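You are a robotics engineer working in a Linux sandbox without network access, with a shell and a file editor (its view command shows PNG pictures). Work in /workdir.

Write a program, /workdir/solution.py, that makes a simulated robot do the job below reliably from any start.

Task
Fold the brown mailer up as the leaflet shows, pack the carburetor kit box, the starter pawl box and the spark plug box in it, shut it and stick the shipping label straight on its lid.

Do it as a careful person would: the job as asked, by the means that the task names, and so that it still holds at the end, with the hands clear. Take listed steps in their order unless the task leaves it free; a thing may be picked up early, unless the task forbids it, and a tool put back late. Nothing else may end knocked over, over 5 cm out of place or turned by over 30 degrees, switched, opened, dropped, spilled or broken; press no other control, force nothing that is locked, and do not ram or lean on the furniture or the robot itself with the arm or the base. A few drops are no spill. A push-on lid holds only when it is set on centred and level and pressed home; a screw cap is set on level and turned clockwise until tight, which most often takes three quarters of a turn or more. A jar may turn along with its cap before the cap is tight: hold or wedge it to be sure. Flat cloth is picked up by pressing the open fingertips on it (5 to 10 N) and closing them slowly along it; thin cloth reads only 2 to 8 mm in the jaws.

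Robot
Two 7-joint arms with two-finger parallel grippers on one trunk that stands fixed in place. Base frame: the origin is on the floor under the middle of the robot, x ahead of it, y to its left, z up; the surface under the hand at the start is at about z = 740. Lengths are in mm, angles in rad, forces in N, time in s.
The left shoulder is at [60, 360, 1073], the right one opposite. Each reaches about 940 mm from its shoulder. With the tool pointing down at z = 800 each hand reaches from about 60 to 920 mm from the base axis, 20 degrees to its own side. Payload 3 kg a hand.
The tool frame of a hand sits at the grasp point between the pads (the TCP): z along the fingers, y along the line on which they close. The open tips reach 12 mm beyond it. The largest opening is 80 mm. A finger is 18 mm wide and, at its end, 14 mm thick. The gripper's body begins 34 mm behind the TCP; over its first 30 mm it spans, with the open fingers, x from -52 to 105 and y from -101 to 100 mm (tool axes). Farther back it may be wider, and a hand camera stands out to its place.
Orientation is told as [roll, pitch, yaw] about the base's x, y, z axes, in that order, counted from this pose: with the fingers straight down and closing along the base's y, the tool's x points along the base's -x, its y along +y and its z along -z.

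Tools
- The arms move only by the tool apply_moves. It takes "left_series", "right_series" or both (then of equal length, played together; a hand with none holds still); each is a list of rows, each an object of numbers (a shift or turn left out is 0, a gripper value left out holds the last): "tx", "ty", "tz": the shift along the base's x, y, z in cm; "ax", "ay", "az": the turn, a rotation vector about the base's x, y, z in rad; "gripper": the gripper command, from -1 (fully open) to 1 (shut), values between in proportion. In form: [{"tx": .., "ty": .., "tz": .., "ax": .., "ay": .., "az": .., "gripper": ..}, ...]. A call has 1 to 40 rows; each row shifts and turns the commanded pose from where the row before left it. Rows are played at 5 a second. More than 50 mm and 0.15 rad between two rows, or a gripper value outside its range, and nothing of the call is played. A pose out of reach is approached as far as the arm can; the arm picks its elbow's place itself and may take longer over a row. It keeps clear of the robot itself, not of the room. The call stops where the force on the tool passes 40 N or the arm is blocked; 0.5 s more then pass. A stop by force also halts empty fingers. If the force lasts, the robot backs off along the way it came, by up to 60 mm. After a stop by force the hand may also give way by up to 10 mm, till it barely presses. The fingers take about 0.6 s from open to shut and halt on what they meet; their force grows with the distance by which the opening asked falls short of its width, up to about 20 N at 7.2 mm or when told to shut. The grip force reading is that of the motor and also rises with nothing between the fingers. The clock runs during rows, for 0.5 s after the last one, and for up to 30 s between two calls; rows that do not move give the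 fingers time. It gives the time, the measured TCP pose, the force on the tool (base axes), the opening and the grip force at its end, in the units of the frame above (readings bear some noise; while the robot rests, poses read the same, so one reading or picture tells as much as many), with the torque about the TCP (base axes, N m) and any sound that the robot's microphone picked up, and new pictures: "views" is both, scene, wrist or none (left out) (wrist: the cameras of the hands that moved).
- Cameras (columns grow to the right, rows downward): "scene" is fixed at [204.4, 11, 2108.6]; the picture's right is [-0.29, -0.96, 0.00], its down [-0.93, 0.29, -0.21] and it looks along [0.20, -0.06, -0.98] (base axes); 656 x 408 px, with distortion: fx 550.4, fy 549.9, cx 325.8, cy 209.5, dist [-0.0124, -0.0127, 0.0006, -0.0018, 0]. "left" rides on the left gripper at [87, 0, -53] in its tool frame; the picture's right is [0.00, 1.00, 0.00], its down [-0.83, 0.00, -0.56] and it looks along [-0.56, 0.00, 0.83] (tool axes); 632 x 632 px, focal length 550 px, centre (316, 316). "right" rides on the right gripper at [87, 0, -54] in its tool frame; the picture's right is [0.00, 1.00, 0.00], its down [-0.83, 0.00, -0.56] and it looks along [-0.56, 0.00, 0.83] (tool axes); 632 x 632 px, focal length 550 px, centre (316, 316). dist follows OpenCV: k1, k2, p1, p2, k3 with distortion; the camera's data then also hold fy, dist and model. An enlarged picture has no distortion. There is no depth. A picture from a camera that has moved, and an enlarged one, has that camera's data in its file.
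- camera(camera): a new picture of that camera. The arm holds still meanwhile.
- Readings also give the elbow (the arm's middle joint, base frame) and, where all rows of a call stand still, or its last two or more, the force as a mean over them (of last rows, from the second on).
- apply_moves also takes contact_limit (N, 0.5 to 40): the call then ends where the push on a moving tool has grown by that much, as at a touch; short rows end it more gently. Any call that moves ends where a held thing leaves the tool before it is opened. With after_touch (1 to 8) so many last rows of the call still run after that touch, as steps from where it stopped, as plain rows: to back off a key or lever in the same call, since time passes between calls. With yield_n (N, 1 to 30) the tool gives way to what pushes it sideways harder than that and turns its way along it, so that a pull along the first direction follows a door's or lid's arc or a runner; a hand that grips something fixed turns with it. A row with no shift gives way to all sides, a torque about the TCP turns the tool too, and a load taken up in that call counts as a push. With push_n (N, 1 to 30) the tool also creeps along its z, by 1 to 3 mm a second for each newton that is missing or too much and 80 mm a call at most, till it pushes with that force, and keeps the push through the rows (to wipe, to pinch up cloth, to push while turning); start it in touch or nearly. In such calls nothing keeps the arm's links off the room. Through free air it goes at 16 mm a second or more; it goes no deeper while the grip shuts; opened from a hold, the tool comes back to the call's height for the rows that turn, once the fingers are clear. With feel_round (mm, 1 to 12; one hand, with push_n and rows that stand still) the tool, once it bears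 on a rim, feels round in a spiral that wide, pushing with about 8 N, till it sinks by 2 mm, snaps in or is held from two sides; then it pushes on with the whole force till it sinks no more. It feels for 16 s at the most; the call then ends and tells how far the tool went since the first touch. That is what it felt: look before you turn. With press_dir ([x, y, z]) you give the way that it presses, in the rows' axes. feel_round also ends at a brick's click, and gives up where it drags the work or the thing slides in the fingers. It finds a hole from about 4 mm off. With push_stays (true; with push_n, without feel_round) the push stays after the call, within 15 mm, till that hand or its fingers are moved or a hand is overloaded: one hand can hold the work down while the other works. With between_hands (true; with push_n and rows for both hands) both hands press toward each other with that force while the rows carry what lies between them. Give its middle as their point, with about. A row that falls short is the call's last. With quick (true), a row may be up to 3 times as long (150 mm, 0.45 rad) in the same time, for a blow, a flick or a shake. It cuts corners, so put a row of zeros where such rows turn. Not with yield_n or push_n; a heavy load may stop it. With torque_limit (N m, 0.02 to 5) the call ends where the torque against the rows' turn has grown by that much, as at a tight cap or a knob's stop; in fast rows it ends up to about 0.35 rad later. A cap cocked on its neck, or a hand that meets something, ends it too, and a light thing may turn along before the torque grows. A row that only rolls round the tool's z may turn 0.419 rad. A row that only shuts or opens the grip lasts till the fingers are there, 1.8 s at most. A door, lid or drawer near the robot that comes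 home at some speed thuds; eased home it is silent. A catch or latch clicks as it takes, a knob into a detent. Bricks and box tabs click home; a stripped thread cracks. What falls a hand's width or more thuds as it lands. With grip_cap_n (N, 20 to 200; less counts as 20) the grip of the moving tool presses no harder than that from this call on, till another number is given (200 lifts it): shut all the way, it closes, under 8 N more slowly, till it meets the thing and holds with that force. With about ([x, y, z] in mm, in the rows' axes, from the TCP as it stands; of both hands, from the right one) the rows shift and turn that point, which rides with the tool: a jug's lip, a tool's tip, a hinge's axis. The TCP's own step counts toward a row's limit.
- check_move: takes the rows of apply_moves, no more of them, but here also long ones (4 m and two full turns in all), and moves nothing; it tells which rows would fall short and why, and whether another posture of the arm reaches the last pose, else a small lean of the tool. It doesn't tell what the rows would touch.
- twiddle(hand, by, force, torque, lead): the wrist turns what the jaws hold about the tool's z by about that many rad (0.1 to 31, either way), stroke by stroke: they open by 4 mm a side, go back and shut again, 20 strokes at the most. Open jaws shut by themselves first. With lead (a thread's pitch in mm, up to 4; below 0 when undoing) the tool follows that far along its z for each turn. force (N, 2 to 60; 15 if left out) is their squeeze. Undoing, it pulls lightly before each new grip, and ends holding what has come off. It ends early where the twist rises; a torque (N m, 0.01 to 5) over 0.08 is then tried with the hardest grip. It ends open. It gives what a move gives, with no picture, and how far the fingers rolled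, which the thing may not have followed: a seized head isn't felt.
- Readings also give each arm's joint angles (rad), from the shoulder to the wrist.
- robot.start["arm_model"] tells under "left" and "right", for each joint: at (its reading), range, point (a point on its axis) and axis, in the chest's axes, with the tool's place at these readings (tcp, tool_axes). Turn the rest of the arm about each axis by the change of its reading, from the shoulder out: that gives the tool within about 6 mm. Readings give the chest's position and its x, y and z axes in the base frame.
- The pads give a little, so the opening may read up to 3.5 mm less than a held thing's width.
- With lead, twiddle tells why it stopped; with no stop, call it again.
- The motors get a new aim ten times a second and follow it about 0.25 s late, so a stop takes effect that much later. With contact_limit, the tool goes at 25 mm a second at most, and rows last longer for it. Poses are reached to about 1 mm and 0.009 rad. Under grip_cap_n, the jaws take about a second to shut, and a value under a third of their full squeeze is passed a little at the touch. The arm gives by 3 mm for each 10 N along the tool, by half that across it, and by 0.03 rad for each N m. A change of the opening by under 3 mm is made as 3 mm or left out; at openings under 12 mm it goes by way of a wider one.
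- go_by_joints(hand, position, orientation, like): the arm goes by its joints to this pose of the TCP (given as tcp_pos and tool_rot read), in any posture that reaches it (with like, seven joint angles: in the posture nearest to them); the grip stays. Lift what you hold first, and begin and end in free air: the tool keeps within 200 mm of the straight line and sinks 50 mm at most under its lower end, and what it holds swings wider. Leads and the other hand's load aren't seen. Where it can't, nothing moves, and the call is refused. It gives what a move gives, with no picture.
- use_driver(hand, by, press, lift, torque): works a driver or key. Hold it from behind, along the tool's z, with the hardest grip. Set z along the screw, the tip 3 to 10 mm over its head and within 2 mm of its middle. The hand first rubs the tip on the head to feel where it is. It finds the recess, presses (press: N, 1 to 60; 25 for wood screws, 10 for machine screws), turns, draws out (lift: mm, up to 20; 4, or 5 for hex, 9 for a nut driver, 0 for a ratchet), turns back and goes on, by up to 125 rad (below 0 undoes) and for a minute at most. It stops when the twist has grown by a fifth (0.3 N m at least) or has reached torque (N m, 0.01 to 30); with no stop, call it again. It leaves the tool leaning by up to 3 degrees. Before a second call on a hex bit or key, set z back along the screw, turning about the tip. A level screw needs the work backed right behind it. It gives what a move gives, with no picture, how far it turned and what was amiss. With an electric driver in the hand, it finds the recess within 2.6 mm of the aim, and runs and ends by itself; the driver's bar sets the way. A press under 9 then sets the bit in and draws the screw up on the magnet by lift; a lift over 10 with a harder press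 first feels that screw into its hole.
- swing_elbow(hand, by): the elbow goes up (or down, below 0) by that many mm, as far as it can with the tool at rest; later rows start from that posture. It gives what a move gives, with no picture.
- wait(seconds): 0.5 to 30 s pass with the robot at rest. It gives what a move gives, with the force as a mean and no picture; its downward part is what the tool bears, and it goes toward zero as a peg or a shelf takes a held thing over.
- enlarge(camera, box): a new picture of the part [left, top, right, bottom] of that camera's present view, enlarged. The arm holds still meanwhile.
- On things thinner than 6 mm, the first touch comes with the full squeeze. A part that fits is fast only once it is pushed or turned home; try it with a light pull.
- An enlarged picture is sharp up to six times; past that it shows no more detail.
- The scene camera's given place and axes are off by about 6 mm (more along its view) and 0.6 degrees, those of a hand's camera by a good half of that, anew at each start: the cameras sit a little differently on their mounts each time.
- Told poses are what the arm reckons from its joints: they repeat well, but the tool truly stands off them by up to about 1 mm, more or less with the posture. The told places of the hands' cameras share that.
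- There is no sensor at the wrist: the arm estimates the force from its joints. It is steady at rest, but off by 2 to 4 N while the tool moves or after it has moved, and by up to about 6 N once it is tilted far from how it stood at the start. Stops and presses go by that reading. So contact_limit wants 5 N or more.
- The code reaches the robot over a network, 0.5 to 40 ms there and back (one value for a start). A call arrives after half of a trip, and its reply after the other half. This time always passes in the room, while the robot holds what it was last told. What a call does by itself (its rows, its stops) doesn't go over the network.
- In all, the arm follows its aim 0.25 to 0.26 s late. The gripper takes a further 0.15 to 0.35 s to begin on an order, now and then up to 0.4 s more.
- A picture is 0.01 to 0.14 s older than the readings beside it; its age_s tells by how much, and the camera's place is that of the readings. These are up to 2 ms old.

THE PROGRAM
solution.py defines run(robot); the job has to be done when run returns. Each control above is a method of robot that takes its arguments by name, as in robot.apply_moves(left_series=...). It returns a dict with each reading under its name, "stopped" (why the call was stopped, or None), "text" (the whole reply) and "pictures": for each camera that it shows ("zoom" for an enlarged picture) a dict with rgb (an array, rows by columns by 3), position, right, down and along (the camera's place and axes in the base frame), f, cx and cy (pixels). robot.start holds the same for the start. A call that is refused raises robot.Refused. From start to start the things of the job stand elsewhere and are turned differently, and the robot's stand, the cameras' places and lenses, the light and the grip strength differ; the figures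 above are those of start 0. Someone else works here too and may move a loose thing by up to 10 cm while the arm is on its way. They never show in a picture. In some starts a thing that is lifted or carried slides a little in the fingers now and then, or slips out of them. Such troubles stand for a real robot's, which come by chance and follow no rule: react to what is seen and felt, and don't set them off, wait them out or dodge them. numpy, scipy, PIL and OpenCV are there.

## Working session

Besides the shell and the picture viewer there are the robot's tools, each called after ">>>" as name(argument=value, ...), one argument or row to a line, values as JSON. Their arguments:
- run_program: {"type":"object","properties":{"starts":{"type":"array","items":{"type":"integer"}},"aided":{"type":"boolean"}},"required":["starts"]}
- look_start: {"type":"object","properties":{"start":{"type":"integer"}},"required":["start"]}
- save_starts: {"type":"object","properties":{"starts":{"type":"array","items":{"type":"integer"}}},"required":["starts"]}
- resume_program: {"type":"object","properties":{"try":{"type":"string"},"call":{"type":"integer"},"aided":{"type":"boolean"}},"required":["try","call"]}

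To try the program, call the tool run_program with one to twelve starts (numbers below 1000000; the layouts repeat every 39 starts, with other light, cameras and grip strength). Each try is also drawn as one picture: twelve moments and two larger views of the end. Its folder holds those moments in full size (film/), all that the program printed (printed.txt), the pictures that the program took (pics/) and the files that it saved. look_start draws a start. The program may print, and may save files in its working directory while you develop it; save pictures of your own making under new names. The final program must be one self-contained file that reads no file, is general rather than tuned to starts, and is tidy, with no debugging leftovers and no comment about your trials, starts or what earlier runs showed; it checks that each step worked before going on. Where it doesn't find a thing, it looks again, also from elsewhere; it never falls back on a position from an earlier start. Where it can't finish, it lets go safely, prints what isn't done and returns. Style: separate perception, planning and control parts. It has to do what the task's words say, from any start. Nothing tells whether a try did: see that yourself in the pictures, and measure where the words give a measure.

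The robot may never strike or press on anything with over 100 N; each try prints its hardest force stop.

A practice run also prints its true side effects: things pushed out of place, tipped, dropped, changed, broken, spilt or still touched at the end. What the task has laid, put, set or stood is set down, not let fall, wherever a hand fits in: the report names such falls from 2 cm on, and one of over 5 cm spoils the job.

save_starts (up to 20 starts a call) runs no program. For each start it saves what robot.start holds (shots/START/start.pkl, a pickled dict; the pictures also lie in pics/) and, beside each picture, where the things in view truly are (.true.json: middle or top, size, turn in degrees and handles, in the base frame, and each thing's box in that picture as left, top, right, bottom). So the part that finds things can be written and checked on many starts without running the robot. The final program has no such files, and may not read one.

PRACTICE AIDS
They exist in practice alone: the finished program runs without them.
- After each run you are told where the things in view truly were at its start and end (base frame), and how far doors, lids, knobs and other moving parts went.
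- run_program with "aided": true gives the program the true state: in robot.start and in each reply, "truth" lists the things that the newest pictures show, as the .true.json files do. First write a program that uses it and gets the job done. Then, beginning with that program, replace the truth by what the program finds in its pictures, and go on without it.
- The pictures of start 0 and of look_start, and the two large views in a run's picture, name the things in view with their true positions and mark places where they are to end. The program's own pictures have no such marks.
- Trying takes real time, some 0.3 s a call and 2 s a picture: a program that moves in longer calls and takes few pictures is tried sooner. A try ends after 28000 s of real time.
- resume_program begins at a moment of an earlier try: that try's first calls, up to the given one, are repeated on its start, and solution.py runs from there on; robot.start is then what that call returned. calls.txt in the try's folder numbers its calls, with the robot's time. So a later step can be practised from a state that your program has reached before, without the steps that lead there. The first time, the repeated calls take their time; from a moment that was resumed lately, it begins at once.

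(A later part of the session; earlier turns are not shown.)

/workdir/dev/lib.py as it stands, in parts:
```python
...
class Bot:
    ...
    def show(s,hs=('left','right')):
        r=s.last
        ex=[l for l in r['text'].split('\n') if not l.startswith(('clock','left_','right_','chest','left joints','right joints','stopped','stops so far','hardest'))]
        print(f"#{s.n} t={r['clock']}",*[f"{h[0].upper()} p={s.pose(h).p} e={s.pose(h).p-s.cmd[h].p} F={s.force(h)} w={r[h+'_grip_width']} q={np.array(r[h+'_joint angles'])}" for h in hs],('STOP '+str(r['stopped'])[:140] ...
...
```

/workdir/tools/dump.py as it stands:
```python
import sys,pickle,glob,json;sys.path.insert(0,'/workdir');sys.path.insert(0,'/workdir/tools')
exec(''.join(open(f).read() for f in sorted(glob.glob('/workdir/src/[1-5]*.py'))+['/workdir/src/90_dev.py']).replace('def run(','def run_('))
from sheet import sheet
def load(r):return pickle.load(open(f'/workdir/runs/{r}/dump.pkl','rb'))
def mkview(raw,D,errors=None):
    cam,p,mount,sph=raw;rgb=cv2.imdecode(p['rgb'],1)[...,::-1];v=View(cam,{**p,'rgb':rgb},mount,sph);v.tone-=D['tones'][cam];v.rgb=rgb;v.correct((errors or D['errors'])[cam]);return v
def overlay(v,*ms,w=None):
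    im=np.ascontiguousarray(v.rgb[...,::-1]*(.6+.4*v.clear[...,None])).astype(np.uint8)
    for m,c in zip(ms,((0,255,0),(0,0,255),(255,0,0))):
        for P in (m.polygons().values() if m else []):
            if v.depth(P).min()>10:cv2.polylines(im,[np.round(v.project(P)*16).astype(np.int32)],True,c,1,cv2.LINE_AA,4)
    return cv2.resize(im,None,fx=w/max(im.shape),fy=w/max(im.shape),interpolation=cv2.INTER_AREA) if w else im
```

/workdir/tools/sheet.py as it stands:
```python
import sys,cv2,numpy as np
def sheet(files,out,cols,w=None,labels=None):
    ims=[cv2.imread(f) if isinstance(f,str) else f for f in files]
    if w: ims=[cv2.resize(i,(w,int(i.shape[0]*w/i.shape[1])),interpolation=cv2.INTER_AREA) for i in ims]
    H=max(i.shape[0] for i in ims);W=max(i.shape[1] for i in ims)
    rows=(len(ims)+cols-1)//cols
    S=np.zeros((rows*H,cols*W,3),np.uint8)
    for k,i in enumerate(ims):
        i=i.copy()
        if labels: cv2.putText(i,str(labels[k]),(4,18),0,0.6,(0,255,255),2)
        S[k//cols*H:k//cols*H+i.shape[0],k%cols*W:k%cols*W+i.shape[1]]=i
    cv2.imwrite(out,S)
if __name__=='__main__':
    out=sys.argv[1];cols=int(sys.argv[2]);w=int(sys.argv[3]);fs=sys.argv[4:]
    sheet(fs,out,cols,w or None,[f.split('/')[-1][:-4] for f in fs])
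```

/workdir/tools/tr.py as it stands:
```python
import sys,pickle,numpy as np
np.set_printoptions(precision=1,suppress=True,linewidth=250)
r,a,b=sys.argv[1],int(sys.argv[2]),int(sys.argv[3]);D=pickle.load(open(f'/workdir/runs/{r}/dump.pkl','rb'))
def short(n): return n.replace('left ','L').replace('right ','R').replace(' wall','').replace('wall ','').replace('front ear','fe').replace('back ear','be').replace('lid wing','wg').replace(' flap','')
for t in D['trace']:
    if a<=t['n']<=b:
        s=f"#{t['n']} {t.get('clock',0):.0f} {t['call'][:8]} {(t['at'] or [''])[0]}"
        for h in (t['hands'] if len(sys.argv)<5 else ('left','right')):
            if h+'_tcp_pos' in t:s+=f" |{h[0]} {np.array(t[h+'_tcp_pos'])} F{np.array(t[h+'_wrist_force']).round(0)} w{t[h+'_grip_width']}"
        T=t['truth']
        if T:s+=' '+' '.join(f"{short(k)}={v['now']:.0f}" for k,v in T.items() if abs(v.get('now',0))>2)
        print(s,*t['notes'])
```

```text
truly, parts that move: brown mailer right lid wing turns from 90 (shut) to 0 (open) degrees: 0 at the start, 0 to 1.9 on the way, 1.2 at the end; brown mailer lid turns from 90 (shut) to 0 (open) degrees: -0 at the start, -52 to 9.7 on the way, -27.5 at the end; brown mailer right back ear turns from 90 (shut) to 0 (open) degrees: 0 at the start, -0.8 to 148.3 on the way, 89.5 at the end; brown mailer back wall turns from 90 (shut) to 0 (open) degrees: -0 at the start, -0 to 141.1 on the way, 89.3 at the end; brown mailer front wall turns from 90 (shut) to 0 (open) degrees: 0 at the start, 0 to 143.5 on the way, 89.3 at the end; brown mailer left front ear turns from 90 (shut) to 0 (open) degrees: -0 at the start, -19.6 to 151.8 on the way, 89.5 at the end; brown mailer tuck flap turns from 90 (shut) to 0 (open) degrees: -0 at the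 start, -4.1 to 1.3 on the way, -1.3 at the end; brown mailer left outer wall turns from 90 (shut) to 0 (open) degrees: 0 at the start, -0.1 to 90.4 on the way, 89.6 at the end
Trying to slide the blank to the table's edge: stopped in row 15 (left hand): the force on the tool passed its limit at 40 N (the readings are from after the stop); the commanded pose is now the measured one
Trying to pack the carburetor kit box: the fingers have lost their hold
Trying to pack the starter pawl box: stopped (left hand): the held thing left the tool; the commanded pose is now the measured one
Trying to pack the starter pawl box: the fingers do not get hold of the starter pawl box
Trying to pack the starter pawl box: the fingers do not get hold of the starter pawl box
undone ['pack the starter pawl box'] 743s

start 24: the program ran to its end; ended at 960 s after 624 calls; force stops 0; side effects: none; picture: runs/071_start24/film.png
truly, at the start (base frame, mm): brown mailer middle [501.0, -9.0, 741.0], turned -89.0 degrees; carburetor kit box middle [618.0, 336.0, 748.0], turned 94.0 degrees; brown mailer inside top [505.0, -9.0, 743.0], turned -89.0 degrees; starter pawl box middle [731.0, 319.0, 748.0], turned 43.0 degrees; spark plug box middle [448.0, 355.0, 751.0], turned -173.0 degrees; shipping label middle [490.0, -388.0, 815.0], turned -67.0 degrees; brown mailer right outer wall middle [504.0, -140.0, 741.0], turned to 0.0 degrees (shut 90.0, open 0.0); brown mailer right back ear middle [596.0, -130.0, 741.0], turned to 0.0 degrees (shut 90.0, open 0.0); brown mailer right wall top middle [505.0, -176.0, 741.0], turned to 0.0 degrees (shut 90.0, open 0.0); brown mailer left inner wall middle [496.0, 193.0, 741.0], turned to 0.0 degrees (shut 90.0, open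 0.0); brown mailer right inner wall middle [505.0, -211.0, 741.0], turned to 0.0 degrees (shut 90.0, open 0.0); brown mailer back wall middle [595.0, -7.0, 741.0], turned to -0.0 degrees (shut 90.0, open 0.0); brown mailer left wall top middle [497.0, 158.0, 741.0], turned to 0.0 degrees (shut 90.0, open 0.0); brown mailer right lid wing middle [691.0, -116.0, 741.0], turned to 0.0 degrees (shut 90.0, open 0.0); brown mailer front wall middle [407.0, -11.0, 741.0], turned to 0.0 degrees (shut 90.0, open 0.0); brown mailer left outer wall middle [498.0, 122.0, 741.0], turned to 0.0 degrees (shut 90.0, open 0.0)
truly, at the end (base frame, mm): brown mailer middle [399.0, 5.0, 741.0], turned -101.0 degrees; shipping label middle [402.0, -18.0, 806.0], turned -102.0 degrees; label feeder middle [520.0, -376.0, 777.0], turned -67.0 degrees; brown mailer left wall top middle [418.0, 98.0, 807.0], turned to 80.7 degrees (shut 90.0, open 0.0); brown mailer right wall top middle [380.0, -89.0, 807.0], turned to 87.3 degrees (shut 90.0, open 0.0); brown mailer left outer wall middle [419.0, 101.0, 774.0], turned to 89.6 degrees (shut 90.0, open 0.0); brown mailer left inner wall middle [417.0, 94.0, 776.0], turned to 98.6 degrees (shut 90.0, open 0.0); brown mailer left lid wing middle [417.0, 90.0, 780.0], turned to 89.1 degrees (shut 90.0, open 0.0); brown mailer right outer wall middle [380.0, -92.0, 774.0], turned to 89.6 degrees (shut 90.0, open 0.0); brown mailer right lid wing middle [383.0, -81.0, 780.0], turned to 89.1 degrees (shut 90.0, open 0.0); brown mailer right inner wall middle [381.0, -85.0, 775.0], turned to 92.0 degrees (shut 90.0, open 0.0); brown mailer left front ear middle [385.0, 105.0, 773.0], turned to 89.6 degrees (shut 90.0, open 0.0); brown mailer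 back wall middle [459.0, -7.0, 774.0], turned to 91.0 degrees (shut 90.0, open 0.0); brown mailer lid middle [400.0, 5.0, 804.0], turned to 91.3 degrees (shut 90.0, open 0.0); brown mailer tuck flap middle [342.0, 16.0, 773.0], turned to 88.3 degrees (shut 90.0, open 0.0); brown mailer front wall middle [339.0, 17.0, 774.0], turned to 89.3 degrees (shut 90.0, open 0.0)
truly, parts that move: brown mailer right outer wall turns from 90 (shut) to 0 (open) degrees: 0 at the start, 0 to 90.4 on the way, 89.6 at the end; brown mailer right back ear turns from 90 (shut) to 0 (open) degrees: 0 at the start, -0.9 to 150.3 on the way, 89.6 at the end; brown mailer right wall top turns from 90 (shut) to 0 (open) degrees: 0 at the start, -0.1 to 98.9 on the way, 87.3 at the end; brown mailer left inner wall turns from 90 (shut) to 0 (open) degrees: 0 at the start, 0 to 111 on the way, 98.6 at the end; brown mailer right inner wall turns from 90 (shut) to 0 (open) degrees: 0 at the start, 0 to 110 on the way, 92 at the end; brown mailer back wall turns from 90 (shut) to 0 (open) degrees: -0 at the start, -0 to 141 on the way, 91 at the end; brown mailer left wall top turns from 90 (shut) to 0 (open) degrees: 0 at the start, -0.1 to 88.2 on the way, 80.7 at the end; brown mailer right lid wing turns from 90 (shut) to 0 (open) degrees: 0 at the start, 0 to 148.8 on the way, 89.1 at the end
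Trying to roll the right side in: the inner wall has not locked
undone [] 960s

start 25: the program ran to its end; ended at 980 s after 661 calls; force stops 2, the hardest at 40 N; side effects: none; picture: runs/071_start25/film.png
truly, at the start (base frame, mm): brown mailer middle [660.0, -82.0, 741.0], turned 132.0 degrees; carburetor kit box middle [531.0, 203.0, 748.0], turned 73.0 degrees; brown mailer inside top [657.0, -85.0, 743.0], turned 132.0 degrees; starter pawl box middle [887.0, 227.0, 748.0], turned -118.0 degrees; spark plug box middle [639.0, 298.0, 751.0], turned 1.0 degrees; shipping label middle [755.0, -392.0, 815.0], turned -86.0 degrees; brown mailer left lid wing middle [595.0, -290.0, 741.0], turned to 0.0 degrees (shut 90.0, open 0.0); brown mailer lid middle [521.0, -206.0, 741.0], turned to -0.0 degrees (shut 90.0, open 0.0); brown mailer left back ear middle [673.0, -235.0, 741.0], turned to 0.0 degrees (shut 90.0, open 0.0); brown mailer tuck flap middle [455.0, -265.0, 741.0], turned to -0.0 degrees (shut 90.0, open 0.0); brown mailer back wall middle [590.0, -145.0, 741.0], turned to -0.0 degrees (shut 90.0, open 0.0); brown mailer right front ear middle [648.0, 71.0, 741.0], turned to -0.0 degrees (shut 90.0, open 0.0); brown mailer right inner wall middle [525.0, 69.0, 741.0], turned to 0.0 degrees (shut 90.0, open 0.0); label feeder middle [788.0, -390.0, 777.0], turned -86.0 degrees; brown mailer right wall top middle [549.0, 42.0, 741.0], turned to 0.0 degrees (shut 90.0, open 0.0); brown mailer left outer wall middle [748.0, -180.0, 741.0], turned to 0.0 degrees (shut 90.0, open 0.0)
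truly, at the end (base frame, mm): brown mailer middle [334.0, 17.0, 88.0], turned -60.0 degrees; brown mailer inside top [330.0, 15.0, 86.0], turned -60.0 degrees; label feeder middle [788.0, -390.0, 777.0], turned -86.0 degrees
truly, parts that move: brown mailer left lid wing turns from 90 (shut) to 0 (open) degrees: 0 at the start, 0 to 149.6 on the way, 89.1 at the end; brown mailer lid turns from 90 (shut) to 0 (open) degrees: -0 at the start, -45.8 to 90.8 on the way, 90.8 at the end; brown mailer left back ear turns from 90 (shut) to 0 (open) degrees: 0 at the start, -8 to 150.5 on the way, 89.6 at the end; brown mailer tuck flap turns from 90 (shut) to 0 (open) degrees: -0 at the start, -1.4 to 112.6 on the way, 88.8 at the end; brown mailer back wall turns from 90 (shut) to 0 (open) degrees: -0 at the start, -0 to 138.7 on the way, 91 at the end; brown mailer right front ear turns from 90 (shut) to 0 (open) degrees: -0 at the start, -21.8 to 152 on the way, 89.5 at the end; brown mailer right inner wall turns from 90 (shut) to 0 (open) degrees: 0 at the start, 0 to 109.3 on the way, 90.7 at the end; brown mailer right wall top turns from 90 (shut) to 0 (open) degrees: 0 at the start, -0.1 to 99 on the way, 88.7 at the end
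Trying to slide the blank to the table's edge: stopped in row 8 (right hand): the force on the tool passed its limit at 40 N (the readings are from after the stop); the commanded pose is now the measured one
Trying to slide the blank to the table's edge: stopped in row 5 (right hand): the force on the tool passed its limit at 40 N (the readings are from after the stop); the commanded pose is now the measured one
Trying to stick the label on the lid: the mailer is not where it was expected
Trying to stick the label on the lid: the mailer is nowhere to be seen
Trying to stick the label on the lid: the mailer is nowhere to be seen
undone ['stick the label on the lid'] 980s

start 27: the program ran to its end; ended at 814 s after 528 calls; force stops 0; side effects: none; picture: runs/071_start27/film.png
truly, at the start (base frame, mm): brown mailer middle [517.0, 25.0, 741.0], turned -79.0 degrees; carburetor kit box middle [511.0, 428.0, 748.0], turned -155.0 degrees; brown mailer inside top [521.0, 26.0, 743.0], turned -79.0 degrees; starter pawl box middle [645.0, 450.0, 748.0], turned -67.0 degrees; spark plug box middle [540.0, 308.0, 751.0], turned -6.0 degrees; shipping label middle [605.0, -290.0, 815.0], turned -98.0 degrees; brown mailer right wall top middle [549.0, -139.0, 741.0], turned to 0.0 degrees (shut 90.0, open 0.0); brown mailer right inner wall middle [556.0, -173.0, 741.0], turned to 0.0 degrees (shut 90.0, open 0.0); brown mailer right outer wall middle [542.0, -104.0, 741.0], turned to 0.0 degrees (shut 90.0, open 0.0); brown mailer right back ear middle [632.0, -77.0, 741.0], turned to 0.0 degrees (shut 90.0, open 0.0); brown mailer right front ear middle [450.0, -113.0, 741.0], turned to -0.0 degrees (shut 90.0, open 0.0); label feeder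 middle [638.0, -295.0, 777.0], turned -98.0 degrees; brown mailer back wall middle [609.0, 43.0, 741.0], turned to -0.0 degrees (shut 90.0, open 0.0); brown mailer right lid wing middle [722.0, -48.0, 741.0], turned to 0.0 degrees (shut 90.0, open 0.0); brown mailer front wall middle [425.0, 7.0, 741.0], turned to 0.0 degrees (shut 90.0, open 0.0); brown mailer left inner wall middle [477.0, 223.0, 741.0], turned to 0.0 degrees (shut 90.0, open 0.0)
truly, at the end (base frame, mm): brown mailer middle [393.0, -39.0, 741.0], turned -91.0 degrees; shipping label middle [401.0, -61.0, 806.0], turned -91.0 degrees; brown mailer left wall top middle [395.0, 57.0, 807.0], turned to 83.6 degrees (shut 90.0, open 0.0); label feeder middle [638.0, -295.0, 777.0], turned -98.0 degrees; brown mailer right wall top middle [392.0, -134.0, 807.0], turned to 88.4 degrees (shut 90.0, open 0.0); brown mailer left outer wall middle [395.0, 60.0, 774.0], turned to 89.6 degrees (shut 90.0, open 0.0); brown mailer left lid wing middle [395.0, 49.0, 780.0], turned to 89.1 degrees (shut 90.0, open 0.0); brown mailer left inner wall middle [395.0, 53.0, 775.0], turned to 95.7 degrees (shut 90.0, open 0.0); brown mailer right outer wall middle [392.0, -137.0, 774.0], turned to 89.6 degrees (shut 90.0, open 0.0); brown mailer right lid wing middle [392.0, -126.0, 780.0], turned to 89.1 degrees (shut 90.0, open 0.0); brown mailer right inner wall middle [392.0, -130.0, 775.0], turned to 90.9 degrees (shut 90.0, open 0.0); brown mailer left front ear middle [361.0, 57.0, 773.0], turned to 89.5 degrees (shut 90.0, open 0.0); brown mailer right front ear middle [357.0, -133.0, 773.0], turned to 89.5 degrees (shut 90.0, open 0.0); brown mailer lid middle [394.0, -39.0, 804.0], turned to 91.2 degrees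 (shut 90.0, open 0.0); brown mailer back wall middle [454.0, -40.0, 774.0], turned to 91.0 degrees (shut 90.0, open 0.0); brown mailer tuck flap middle [334.0, -38.0, 773.0], turned to 88.4 degrees (shut 90.0, open 0.0)
truly, parts that move: brown mailer right wall top turns from 90 (shut) to 0 (open) degrees: 0 at the start, -0.1 to 99.1 on the way, 88.4 at the end; brown mailer right inner wall turns from 90 (shut) to 0 (open) degrees: 0 at the start, 0 to 108.3 on the way, 90.9 at the end; brown mailer right outer wall turns from 90 (shut) to 0 (open) degrees: 0 at the start, 0 to 90.4 on the way, 89.6 at the end; brown mailer right back ear turns from 90 (shut) to 0 (open) degrees: 0 at the start, -11.1 to 148.7 on the way, 89.6 at the end; brown mailer right front ear turns from 90 (shut) to 0 (open) degrees: -0 at the start, -20.5 to 151.8 on the way, 89.5 at the end; brown mailer back wall turns from 90 (shut) to 0 (open) degrees: -0 at the start, -0 to 140.2 on the way, 91 at the end; brown mailer right lid wing turns from 90 (shut) to 0 (open) degrees: 0 at the start, 0 to 149 on the way, 89.1 at the end; brown mailer front wall turns from 90 (shut) to 0 (open) degrees: 0 at the start, 0 to 143.8 on the way, 89.3 at the end
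undone [] 814s

start 32: the program ran to its end; ended at 1063 s after 709 calls; force stops 0; side effects: none; picture: runs/071_start32/film.png
truly, at the start (base frame, mm): brown mailer middle [478.0, -109.0, 741.0], turned -91.0 degrees; carburetor kit box middle [755.0, 308.0, 748.0], turned 87.0 degrees; brown mailer inside top [482.0, -109.0, 743.0], turned -91.0 degrees; starter pawl box middle [594.0, 364.0, 748.0], turned 164.0 degrees; spark plug box middle [504.0, 284.0, 751.0], turned 21.0 degrees; shipping label middle [465.0, -416.0, 815.0], turned -90.0 degrees; brown mailer left inner wall middle [481.0, 93.0, 741.0], turned to 0.0 degrees (shut 90.0, open 0.0); brown mailer back wall middle [572.0, -110.0, 741.0], turned to -0.0 degrees (shut 90.0, open 0.0); brown mailer left wall top middle [480.0, 58.0, 741.0], turned to 0.0 degrees (shut 90.0, open 0.0); brown mailer right back ear middle [569.0, -232.0, 741.0], turned to 0.0 degrees (shut 90.0, open 0.0); brown mailer right outer wall middle [476.0, -240.0, 741.0], turned to 0.0 degrees (shut 90.0, open 0.0); brown mailer lid middle [664.0, -111.0, 741.0], turned to -0.0 degrees (shut 90.0, open 0.0); brown mailer left back ear middle [572.0, 12.0, 741.0], turned to 0.0 degrees (shut 90.0, open 0.0); brown mailer left outer wall middle [480.0, 22.0, 741.0], turned to 0.0 degrees (shut 90.0, open 0.0); brown mailer right lid wing middle [664.0, -223.0, 741.0], turned to 0.0 degrees (shut 90.0, open 0.0); brown mailer right wall top middle [476.0, -276.0, 741.0], turned to 0.0 degrees (shut 90.0, open 0.0)
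truly, at the end (base frame, mm): brown mailer middle [432.0, -40.0, 741.0], turned -91.0 degrees; shipping label middle [440.0, -61.0, 806.0], turned -91.0 degrees; label feeder middle [498.0, -416.0, 777.0], turned -90.0 degrees; brown mailer left wall top middle [434.0, 55.0, 807.0], turned to 80.5 degrees (shut 90.0, open 0.0); brown mailer right wall top middle [431.0, -135.0, 807.0], turned to 86.4 degrees (shut 90.0, open 0.0); brown mailer left outer wall middle [434.0, 59.0, 774.0], turned to 89.7 degrees (shut 90.0, open 0.0); brown mailer left lid wing middle [434.0, 48.0, 780.0], turned to 89.1 degrees (shut 90.0, open 0.0); brown mailer left inner wall middle [434.0, 52.0, 776.0], turned to 98.8 degrees (shut 90.0, open 0.0); brown mailer right outer wall middle [431.0, -138.0, 774.0], turned to 89.6 degrees (shut 90.0, open 0.0); brown mailer right lid wing middle [431.0, -127.0, 780.0], turned to 89.1 degrees (shut 90.0, open 0.0); brown mailer right inner wall middle [431.0, -131.0, 775.0], turned to 92.9 degrees (shut 90.0, open 0.0); brown mailer left front ear middle [399.0, 56.0, 773.0], turned to 89.6 degrees (shut 90.0, open 0.0); brown mailer right front ear middle [396.0, -134.0, 773.0], turned to 89.5 degrees (shut 90.0, open 0.0); brown mailer lid middle [433.0, -40.0, 804.0], turned to 91.1 degrees (shut 90.0, open 0.0); brown mailer back wall middle [493.0, -41.0, 774.0], turned to 91.1 degrees (shut 90.0, open 0.0); brown mailer tuck flap middle [373.0, -39.0, 773.0], turned to 88.5 degrees (shut 90.0, open 0.0)
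truly, parts that move: brown mailer left inner wall turns from 90 (shut) to 0 (open) degrees: 0 at the start, 0 to 111.4 on the way, 98.8 at the end; brown mailer back wall turns from 90 (shut) to 0 (open) degrees: -0 at the start, -0 to 140.7 on the way, 91.1 at the end; brown mailer left wall top turns from 90 (shut) to 0 (open) degrees: 0 at the start, -0.1 to 86.1 on the way, 80.5 at the end; brown mailer right back ear turns from 90 (shut) to 0 (open) degrees: 0 at the start, -0.9 to 148.8 on the way, 89.6 at the end; brown mailer right outer wall turns from 90 (shut) to 0 (open) degrees: 0 at the start, 0 to 90.4 on the way, 89.6 at the end; brown mailer lid turns from 90 (shut) to 0 (open) degrees: -0 at the start, -51.3 to 91.1 on the way, 91.1 at the end; brown mailer left back ear turns from 90 (shut) to 0 (open) degrees: 0 at the start, -12.1 to 149.4 on the way, 89.6 at the end; brown mailer left outer wall turns from 90 (shut) to 0 (open) degrees: 0 at the start, 0 to 90.4 on the way, 89.7 at the end
Trying to pack the carburetor kit box: the fingers do not get hold of the carburetor kit box
Trying to pack the carburetor kit box: the fingers do not get hold of the carburetor kit box
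undone [] 1063s

start 34: the program ran to its end; ended at 799 s after 522 calls; force stops 0; side effects: po label is still touched; picture: runs/071_start34/film.png
truly, at the start (base frame, mm): brown mailer middle [599.0, -60.0, 741.0], turned -6.0 degrees; carburetor kit box middle [755.0, 323.0, 748.0], turned 114.0 degrees; brown mailer inside top [600.0, -56.0, 743.0], turned -6.0 degrees; starter pawl box middle [722.0, 426.0, 748.0], turned -25.0 degrees; spark plug box middle [489.0, 385.0, 751.0], turned 85.0 degrees; shipping label middle [750.0, -348.0, 815.0], turned -66.0 degrees; brown mailer right front ear middle [711.0, -166.0, 741.0], turned to -0.0 degrees (shut 90.0, open 0.0); brown mailer front wall middle [589.0, -153.0, 741.0], turned to 0.0 degrees (shut 90.0, open 0.0); label feeder middle [780.0, -335.0, 777.0], turned -66.0 degrees; brown mailer right outer wall middle [729.0, -75.0, 741.0], turned to 0.0 degrees (shut 90.0, open 0.0); brown mailer right wall top middle [765.0, -78.0, 741.0], turned to 0.0 degrees (shut 90.0, open 0.0); brown mailer left front ear middle [467.0, -139.0, 741.0], turned to -0.0 degrees (shut 90.0, open 0.0); brown mailer right inner wall middle [800.0, -82.0, 741.0], turned to 0.0 degrees (shut 90.0, open 0.0); brown mailer left outer wall middle [469.0, -46.0, 741.0], turned to -0.0 degrees (shut 90.0, open 0.0); brown mailer right back ear middle [731.0, 19.0, 741.0], turned to 0.0 degrees (shut 90.0, open 0.0); brown mailer back wall middle [609.0, 33.0, 741.0], turned to -0.0 degrees (shut 90.0, open 0.0)
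truly, at the end (base frame, mm): brown mailer middle [438.0, -16.0, 741.0], turned -97.0 degrees; shipping label middle [497.0, -242.0, 880.0], turned 89.0 degrees; brown mailer right wall top middle [426.0, -110.0, 807.0], turned to 87.3 degrees (shut 90.0, open 0.0); brown mailer left wall top middle [450.0, 79.0, 807.0], turned to 81.9 degrees (shut 90.0, open 0.0); brown mailer right outer wall middle [426.0, -114.0, 774.0], turned to 89.6 degrees (shut 90.0, open 0.0); brown mailer right lid wing middle [428.0, -103.0, 780.0], turned to 89.1 degrees (shut 90.0, open 0.0); brown mailer right inner wall middle [427.0, -106.0, 775.0], turned to 92.0 degrees (shut 90.0, open 0.0); brown mailer left outer wall middle [450.0, 82.0, 774.0], turned to 89.6 degrees (shut 90.0, open 0.0); brown mailer left inner wall middle [449.0, 75.0, 775.0], turned to 97.4 degrees (shut 90.0, open 0.0); brown mailer left lid wing middle [450.0, 71.0, 780.0], turned to 89.1 degrees (shut 90.0, open 0.0); brown mailer left front ear middle [416.0, 83.0, 773.0], turned to 89.5 degrees (shut 90.0, open 0.0); brown mailer right front ear middle [392.0, -106.0, 773.0], turned to 89.5 degrees (shut 90.0, open 0.0); brown mailer lid middle [439.0, -16.0, 804.0], turned to 91.3 degrees (shut 90.0, open 0.0); brown mailer back wall middle [499.0, -23.0, 774.0], turned to 90.9 degrees (shut 90.0, open 0.0); brown mailer tuck flap middle [380.0, -8.0, 773.0], turned to 88.3 degrees (shut 90.0, open 0.0); brown mailer front wall middle [377.0, -8.0, 774.0], turned to 89.4 degrees (shut 90.0, open 0.0)
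truly, parts that move: brown mailer right front ear turns from 90 (shut) to 0 (open) degrees: -0 at the start, -20 to 152.2 on the way, 89.5 at the end; brown mailer front wall turns from 90 (shut) to 0 (open) degrees: 0 at the start, 0 to 143.7 on the way, 89.4 at the end; brown mailer right outer wall turns from 90 (shut) to 0 (open) degrees: 0 at the start, 0 to 90.4 on the way, 89.6 at the end; brown mailer right wall top turns from 90 (shut) to 0 (open) degrees: 0 at the start, -0.1 to 99.2 on the way, 87.3 at the end; brown mailer left front ear turns from 90 (shut) to 0 (open) degrees: -0 at the start, -20 to 151.2 on the way, 89.5 at the end; brown mailer right inner wall turns from 90 (shut) to 0 (open) degrees: 0 at the start, 0 to 108.7 on the way, 92 at the end; brown mailer left outer wall turns from 90 (shut) to 0 (open) degrees: -0 at the start, -0.1 to 90.4 on the way, 89.6 at the end; brown mailer right back ear turns from 90 (shut) to 0 (open) degrees: 0 at the start, -0.9 to 147 on the way, 89.6 at the end
undone [] 799s

start 35: the program ran to its end; ended at 925 s after 601 calls; force stops 0; side effects: none; picture: runs/071_start35/film.png
truly, at the start (base frame, mm): brown mailer middle [560.0, -1.0, 741.0], turned -102.0 degrees; carburetor kit box middle [829.0, 172.0, 748.0], turned 40.0 degrees; starter pawl box middle [673.0, 381.0, 748.0], turned 161.0 degrees; spark plug box middle [756.0, 230.0, 751.0], turned -89.0 degrees; shipping label middle [783.0, -345.0, 815.0], turned -95.0 degrees; brown mailer left inner wall middle [602.0, 197.0, 741.0], turned to 0.0 degrees (shut 90.0, open 0.0); brown mailer left wall top middle [595.0, 162.0, 741.0], turned to 0.0 degrees (shut 90.0, open 0.0); label feeder middle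 [816.0, -348.0, 777.0], turned -95.0 degrees; brown mailer right back ear middle [625.0, -140.0, 741.0], turned to 0.0 degrees (shut 90.0, open 0.0); brown mailer right lid wing middle [720.0, -149.0, 741.0], turned to 0.0 degrees (shut 90.0, open 0.0); brown mailer right inner wall middle [518.0, -199.0, 741.0], turned to 0.0 degrees (shut 90.0, open 0.0); brown mailer left outer wall middle [587.0, 127.0, 741.0], turned to 0.0 degrees (shut 90.0, open 0.0); brown mailer left front ear middle [495.0, 138.0, 741.0], turned to -0.0 degrees (shut 90.0, open 0.0); brown mailer right outer wall middle [533.0, -129.0, 741.0], turned to 0.0 degrees (shut 90.0, open 0.0); brown mailer left back ear middle [676.0, 99.0, 741.0], turned to 0.0 degrees (shut 90.0, open 0.0); brown mailer back wall middle [652.0, -21.0, 741.0], turned to -0.0 degrees (shut 90.0, open 0.0)
truly, at the end (base frame, mm): brown mailer middle [289.0, 112.0, 103.0], turned -33.0 degrees; brown mailer inside top [286.0, 108.0, 102.0], turned -33.0 degrees; shipping label middle [479.0, 37.0, 740.0], turned -102.0 degrees; label feeder middle [816.0, -348.0, 777.0], turned -95.0 degrees
truly, parts that move: brown mailer left inner wall turns from 90 (shut) to 0 (open) degrees: 0 at the start, 0 to 109.9 on the way, 98.2 at the end; brown mailer left wall top turns from 90 (shut) to 0 (open) degrees: 0 at the start, -0.1 to 84 on the way, 81.1 at the end; brown mailer right back ear turns from 90 (shut) to 0 (open) degrees: 0 at the start, -1 to 147 on the way, 89.6 at the end; brown mailer right lid wing turns from 90 (shut) to 0 (open) degrees: 0 at the start, 0 to 147.9 on the way, 89.1 at the end; brown mailer right inner wall turns from 90 (shut) to 0 (open) degrees: 0 at the start, 0 to 110.1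 on the way, 94.3 at the end; brown mailer left outer wall turns from 90 (shut) to 0 (open) degrees: 0 at the start, 0 to 90.4 on the way, 89.6 at the end; brown mailer left front ear turns from 90 (shut) to 0 (open) degrees: -0 at the start, -17.9 to 151.2 on the way, 89.6 at the end; brown mailer right outer wall turns from 90 (shut) to 0 (open) degrees: 0 at the start, 0 to 90.4 on the way, 89.6 at the end
Trying to stick the label on the lid: the mailer is not where it was expected
Trying to stick the label on the lid: the mailer is nowhere to be seen
Trying to stick the label on the lid: the mailer is nowhere to be seen
undone ['stick the label on the lid'] 925s
```

```bash
cd /workdir; for s in 7 19 35 14 34 2 20 24; do echo == $s; awk '/ --- 18/{p=1} p' runs/071_start$s/log.txt | cut -c1-170 | head -8; done; python3 tools/tr.py 071_start35 555 580 | cut -c1-170
```

```text
== 7
#566 848s --- 18 stick the label on the lid
#584 868s REFUSED go_by_joints right [ 578.7 -204.4  994.8] it found no way there; nothing moved
#591 876s true 464.3 21.0 -91.7 front=89 back=91 lid=90 tuck=89 Rfe=87 Rbe=88 Router=90 Rtop=85 Rinner=95 Rwg=89 Lfe=90 Lbe=85 Louter=90 Ltop=81 Linner=99 Lwg=89 | miss [
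#607 890s ['stick_label:2209'] heard: thud, thud
#634 926s true 272.0 157.0 -47.0 front=90 back=91 lid=85 tuck=90 Rfe=87 Rbe=88 Router=90 Rtop=94 Rinner=92 Rwg=89 Lfe=90 Lbe=85 Louter=91 Ltop=87 Linner=90 Lwg=89 | LOST
#634 926s FAILED the mailer is not where it was expected
#644 935s true 272.0 157.0 -47.0 front=90 back=91 lid=85 tuck=90 Rfe=87 Rbe=88 Router=90 Rtop=94 Rinner=92 Rwg=89 Lfe=90 Lbe=85 Louter=91 Ltop=87 Linner=90 Lwg=89 | LOST
#648 940s true 272.0 157.0 -47.0 front=90 back=91 lid=85 tuck=90 Rfe=87 Rbe=88 Router=90 Rtop=94 Rinner=92 Rwg=89 Lfe=90 Lbe=85 Louter=91 Ltop=87 Linner=90 Lwg=89 | LOST
== 19
#491 773s --- 18 stick the label on the lid
#514 798s true 464.7 -4.3 -90.6 front=89 back=91 lid=90 tuck=89 Rfe=88 Rbe=88 Router=90 Rtop=87 Rinner=92 Rwg=89 Lfe=90 Lbe=89 Louter=90 Ltop=84 Linner=95 Lwg=89 | miss [
#530 814s ['stick_label:2209'] heard: thud, thud, thud
#534 816s ['stand_by:1664'] heard: thud
#557 849s true 349.0 61.0 -48.0 front=90 back=92 lid=87 tuck=90 Rfe=88 Rbe=88 Router=93 Rtop=90 Rinner=88 Rwg=89 Lfe=90 Lbe=89 Louter=91 Ltop=88 Linner=90 Lwg=88 | LOST
#557 849s FAILED the mailer is not where it was expected
#567 858s true 349.0 61.0 -48.0 front=90 back=92 lid=87 tuck=90 Rfe=88 Rbe=88 Router=93 Rtop=90 Rinner=88 Rwg=89 Lfe=90 Lbe=89 Louter=91 Ltop=88 Linner=90 Lwg=88 | LOST
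#572 864s true 349.0 61.0 -48.0 front=90 back=92 lid=87 tuck=90 Rfe=88 Rbe=88 Router=93 Rtop=90 Rinner=88 Rwg=89 Lfe=90 Lbe=89 Louter=91 Ltop=88 Linner=90 Lwg=88 | LOST
== 35
#466 758s --- 18 stick the label on the lid
#489 783s true 515.3 52.0 -88.9 front=89 back=91 lid=91 tuck=89 Rfe=85 Rbe=87 Router=90 Rtop=85 Rinner=94 Rwg=89 Lfe=91 Lbe=87 Louter=90 Ltop=81 Linner=98 Lwg=89 | miss [
#505 799s ['stick_label:2209'] heard: thud, thud
#532 834s true 289.0 111.0 -33.0 front=90 back=92 lid=86 tuck=90 Rfe=86 Rbe=87 Router=92 Rtop=87 Rinner=89 Rwg=90 Lfe=91 Lbe=88 Louter=92 Ltop=89 Linner=90 Lwg=87 | LOST
#532 834s FAILED the mailer is not where it was expected
#542 843s true 289.0 111.0 -33.0 front=90 back=92 lid=86 tuck=90 Rfe=86 Rbe=87 Router=92 Rtop=87 Rinner=89 Rwg=90 Lfe=91 Lbe=88 Louter=92 Ltop=89 Linner=90 Lwg=87 | LOST
#546 848s true 289.0 111.0 -33.0 front=90 back=92 lid=86 tuck=90 Rfe=86 Rbe=87 Router=92 Rtop=87 Rinner=89 Rwg=90 Lfe=91 Lbe=88 Louter=92 Ltop=89 Linner=90 Lwg=87 | LOST
#552 858s true 289.0 111.0 -33.0 front=90 back=92 lid=86 tuck=90 Rfe=86 Rbe=87 Router=92 Rtop=87 Rinner=89 Rwg=90 Lfe=91 Lbe=88 Louter=92 Ltop=89 Linner=90 Lwg=87 | LOST
== 14
#511 801s --- 18 stick the label on the lid
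#528 824s REFUSED go_by_joints right [ 446.9 -291.3  994.8] it found no way there; nothing moved
#530 826s REFUSED go_by_joints right [ 446.9 -291.3  994.8] it found no way there; nothing moved
#531 826s ['stick_label:2198'] right hand out of reach, approached as far as the arm can: row 1 (row 1: joint 5, 6 at its end (1 is at the shoulder); s
#531 826s FAILED a pose is out of reach
#532 827s ['back_off:1769'] right hand out of reach, approached as far as the arm can: row 1 (row 1: joint 1, 5, 6 at its end (1 is at the shoulder)
#535 831s ['withdraw:1756'] right hand out of reach, approached as far as the arm can: row 1 (row 1: joint 1, 5, 6 at its end (1 is at the shoulder)
#542 834s true 438.2 -40.7 -90.5 front=89 back=91 lid=91 tuck=89 Rfe=90 Rbe=87 Router=90 Rtop=88 Rinner=92 Rwg=89 Lfe=90 Lbe=85 Louter=90 Ltop=82 Linner=97 Lwg=89 | miss 
== 34
#457 725s --- 18 stick the label on the lid
#479 750s true 472.0 -9.0 -88.9 front=89 back=91 lid=91 tuck=89 Rfe=85 Rbe=86 Router=90 Rtop=87 Rinner=92 Rwg=89 Lfe=90 Lbe=88 Louter=90 Ltop=82 Linner=97 Lwg=89 | miss [
#522 799s true 438.0 -15.7 -96.9 front=89 back=91 lid=91 tuck=88 Rfe=90 Rbe=86 Router=90 Rtop=87 Rinner=92 Rwg=89 Lfe=90 Lbe=88 Louter=90 Ltop=82 Linner=97 Lwg=89 | miss 
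== 2
#504 764s --- 18 stick the label on the lid
#523 785s true 448.0 -12.3 -88.3 front=89 back=91 lid=90 tuck=89 Rfe=90 Rbe=89 Router=90 Rtop=88 Rinner=91 Rwg=89 Lfe=91 Lbe=87 Louter=90 Ltop=81 Linner=98 Lwg=89 | miss 
#566 834s true 383.8 -24.7 -105.6 front=91 back=91 lid=91 tuck=88 Rfe=90 Rbe=89 Router=90 Rtop=88 Rinner=91 Rwg=89 Lfe=90 Lbe=87 Louter=90 Ltop=81 Linner=99 Lwg=89 | miss
== 20
#587 916s --- 18 stick the label on the lid
#608 938s true 445.7 87.0 -88.9 front=89 back=91 lid=90 tuck=90 Rfe=86 Rbe=87 Router=90 Rtop=85 Rinner=95 Rwg=89 Lfe=90 Lbe=87 Louter=90 Ltop=79 Linner=100 Lwg=89 | miss 
#649 985s true 377.3 76.0 -109.3 front=90 back=91 lid=89 tuck=90 Rfe=86 Rbe=87 Router=90 Rtop=85 Rinner=95 Rwg=89 Lfe=90 Lbe=87 Louter=90 Ltop=79 Linner=100 Lwg=89 | miss
== 24
#559 884s --- 18 stick the label on the lid
#581 909s true 436.0 9.0 -90.0 front=89 back=91 lid=90 tuck=89 Rfe=89 Rbe=91 Router=90 Rtop=87 Rinner=92 Rwg=89 Lfe=90 Lbe=88 Louter=90 Ltop=81 Linner=99 Lwg=89 | miss [ 
#624 960s true 399.3 4.7 -101.5 front=89 back=91 lid=91 tuck=88 Rfe=89 Rbe=91 Router=90 Rtop=87 Rinner=92 Rwg=89 Lfe=90 Lbe=88 Louter=90 Ltop=81 Linner=99 Lwg=89 | miss [
#555 0 camera view_from:1645 
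#556 0 camera view_from:1645 
#557 866 go_by_jo look_again:1629 |r [ 512.5 -261.5 1032.1] F[-1.  0. -1.] w80.1 
#558 867 go_by_jo look_again:1629 |r [ 509.6 -390.2  981.9] F[ 0.  1. -0.] w80.1 
#559 872 go_by_jo view_from:1644 |r [ 610.2 -282.3 1035.4] F[-1.  0.  0.] w80.1 
#560 874 go_by_jo view_from:1644 |r [ 699.9 -184.9 1081.8] F[-0.  1.  1.] w80.1 
#561 0 camera view_from:1645 
#562 0 camera view_from:1645 
#563 876 go_by_jo look_again:1629 |r [ 610.4 -282.6 1035.3] F[-0.  1.  1.] w80.1 
#564 877 go_by_jo look_again:1629 |r [ 509.5 -389.7  982.1] F[1. 1. 0.] w80.1 
#565 879 apply_mo let_go:1749 |l [510.1 390.1 982.1] F[ 2.  0. -0.] w80.1 
#566 880 apply_mo let_go:1749 |r [ 510.3 -390.1  982. ] F[-0.  1.  0.] w80.1 
#567 881 apply_mo withdraw:1756 |l [510.1 390.  997.4] F[ 2. -0. -2.] w80.1 
#568 882 go_by_jo go_round:1669 |l [514.9 304.2 926.6] F[ 1.  0. -1.] w80.1 
#569 883 apply_mo withdraw:1756 |r [ 510.3 -390.2  997.7] F[-0.  0. -0.] w80.1 
#570 885 go_by_jo go_round:1669 |r [ 515.7 -198.3  927.2] F[ 2. -0.  1.] w80.1 
#571 0 camera look_again:1622 
#572 0 enlarge look_again:1622 
#573 0 camera look_again:1622 
#574 0 camera look_again:1622 
#575 888 go_by_jo view_from:1644 |l [ 515.4  238.1 1082.1] F[ 1.  0. -2.] w80.1 
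#576 0 camera view_from:1645 
#577 0 camera view_from:1645 
#578 889 go_by_jo look_again:1629 |l [509.6 390.2 982.2] F[ 0. -1. -1.] w80.1 
#579 894 go_by_jo view_from:1644 |l [ 610.2  282.6 1035.1] F[ 1.  0. -1.] w80.1 
#580 896 go_by_jo view_from:1644 |l [ 700.4  185.4 1081.6] F[ 0. -0. -1.] w80.1 
```

```bash
cd /workdir; python3 tools/tr.py 071_start35 466 508 | grep -v -e camera -e enlarge| cut -c1-130; python3 - <<'E'
import sys;sys.path.insert(0,'/workdir/tools')
from dump import *
rows=[]
for r,n0 in (('071_start35',489),('071_start27',None)):
    D=load(r);st=pickle.load(open(f'runs/{r}/states.pkl','rb'))[-1]
    n0=[t['n'] for t in D['trace'] if t['at'] and t['at'][0].startswith('look:') and 'stick_label' in t['at'][1]][0]
    S=[(n,v) for n,v in D['shots'] if n>=n0][:15]
    print([n for n,v in S])
    for k in range(3):
        row=np.zeros((380,380*5,3),np.uint8)
        for i in range(5):
            im=overlay(mkview(S[i*3+k][1],D),w=380);row[:im.shape[0],380*i:380*i+im.shape[1]]=im
        rows.append(row)
    break
cv2.imwrite('v/show.png',np.concatenate(rows))
E
```

```text
#467 760 apply_mo pick_label:2171 |r [ 516.8 -197.9  926.8] F[ 1.  0. -0.] w79.8 Rtop=85 Ltop=81 Router=90 Louter=90 Rwg=89 Rinner
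#468 761 go_by_jo pick_label:2171 |r [ 608.7 -318.7  955.1] F[-1.  1.  0.] w79.8 Ltop=81 Louter=90 Lwg=89 Linner=98 Lfe=90 lid=91 
#469 763 go_by_jo pick_label:2171 |r [ 700.4 -440.3  981.9] F[ 0.  1. -1.] w79.8 Ltop=81 Louter=90 Lwg=89 Linner=98 Lfe=90 lid=91 
#472 764 apply_mo pick_label:2176 |r [ 699.8 -440.   982.2] F[ 0.  1. -0.] w23.9 Ltop=81 Louter=90 Lwg=89 Linner=98 Lfe=90 lid=91 
#473 766 go_by_jo pick_label:2176 |r [ 710.9 -411.4  970.9] F[-1.  0.  0.] w23.9 Ltop=81 Louter=90 Lwg=89 Linner=98 Lfe=90 lid=91 
#474 767 go_by_jo pick_label:2176 |r [ 722.  -382.6  960. ] F[-1.  0.  1.] w23.9 Ltop=81 Louter=90 Lwg=89 Linner=98 Lfe=90 lid=91 
#475 768 go_by_jo pick_label:2176 |r [ 738.  -340.6  942.7] F[-1.  1.  2.] w23.9 Ltop=81 Louter=90 Lwg=89 Linner=98 Lfe=90 lid=91 
#478 770 apply_mo pick_label:2178 |r [ 720.  -338.8  818.7] F[-2.  1.  1.] w23.9 Ltop=81 Louter=90 Lwg=89 Linner=98 lid=91 back=91
#479 772 apply_mo pick_label:2179 |r [ 742.9 -340.   819.2] F[-2.  1.  2.] w23.9 Ltop=81 Louter=90 Lwg=89 Linner=98 lid=91 back=91
#480 774 apply_mo pick_label:2180 |r [ 737.2 -340.2  833.6] F[ 2. -0. 11.] w2.6 Ltop=81 Louter=90 Lwg=89 Linner=98 lid=91 back=91 
#481 777 apply_mo pick_label:2182 |r [ 769.2 -342.7  953.2] F[-1. -0.  1.] w0.3 Ltop=81 Louter=90 Lwg=89 Linner=98 lid=91 back=91 
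#484 780 go_by_jo stick_label:2198 |r [ 663.2 -194.   995. ] F[ 0. -0.  0.] w0.3 Ltop=81 Louter=90 Lwg=89 Linner=98 lid=91 Rtop=85
#485 781 go_by_jo stick_label:2199 |r [584.2 -80.6 975.4] F[-0.  0.  1.] w0.3 Rtop=85 Ltop=81 Rwg=89 Router=90 Rinner=94 Louter=90
#486 783 go_by_jo stick_label:2199 |r [504.5  31.9 956.8] F[-0.  2.  2.] w0.3 lid=91 Rtop=85 Rwg=89 Ltop=81 tuck=89 front=89 Rinne
#490 785 apply_mo stick_label:2201 |l [517.  305.3 927.2] F[ 0. -1. -2.] w80.1 lid=91 Rtop=85 Rwg=89 Ltop=81 tuck=89 front=89 Rinn
#491 786 go_by_jo stick_label:2201 |l [567.2 229.6 946.8] F[ 1. -0. -3.] w80.1 lid=91 Rtop=85 Ltop=81 Rwg=89 tuck=89 front=89 Rinn
#492 788 go_by_jo stick_label:2201 |l [625.3 143.5 970. ] F[ 1. -1. -1.] w80.1 lid=91 Rtop=85 Rwg=89 Ltop=81 tuck=89 front=89 Rinn
#496 792 apply_mo stick_label:2203 |r [495.1  31.7 867. ] F[-0.  1.  4.] w0.3 lid=90 Rtop=85 tuck=89 front=89 Rwg=89 Rinner=94 Rou
#500 794 apply_mo stick_label:2205 |r [477.   32.3 831.6] F[0. 1. 1.] w0.3 lid=91 tuck=89 front=89 Rtop=85 Rwg=89 Rinner=94 Router
#504 798 apply_mo stick_label:2207 |r [420.3  30.5 862.7] F[-1.  2.  2.] w16.4 lid=91 Rtop=85 tuck=89 front=89 Rwg=89 Rinner=94 ba
#505 799 apply_mo stick_label:2209 |r [420.7  31.4 952.8] F[-2.  1.  1.] w16.4  heard: thud, thud
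[487, 488, 489, 493, 494, 495, 497, 498, 499, 501, 502, 503, 506, 507, 508]
```

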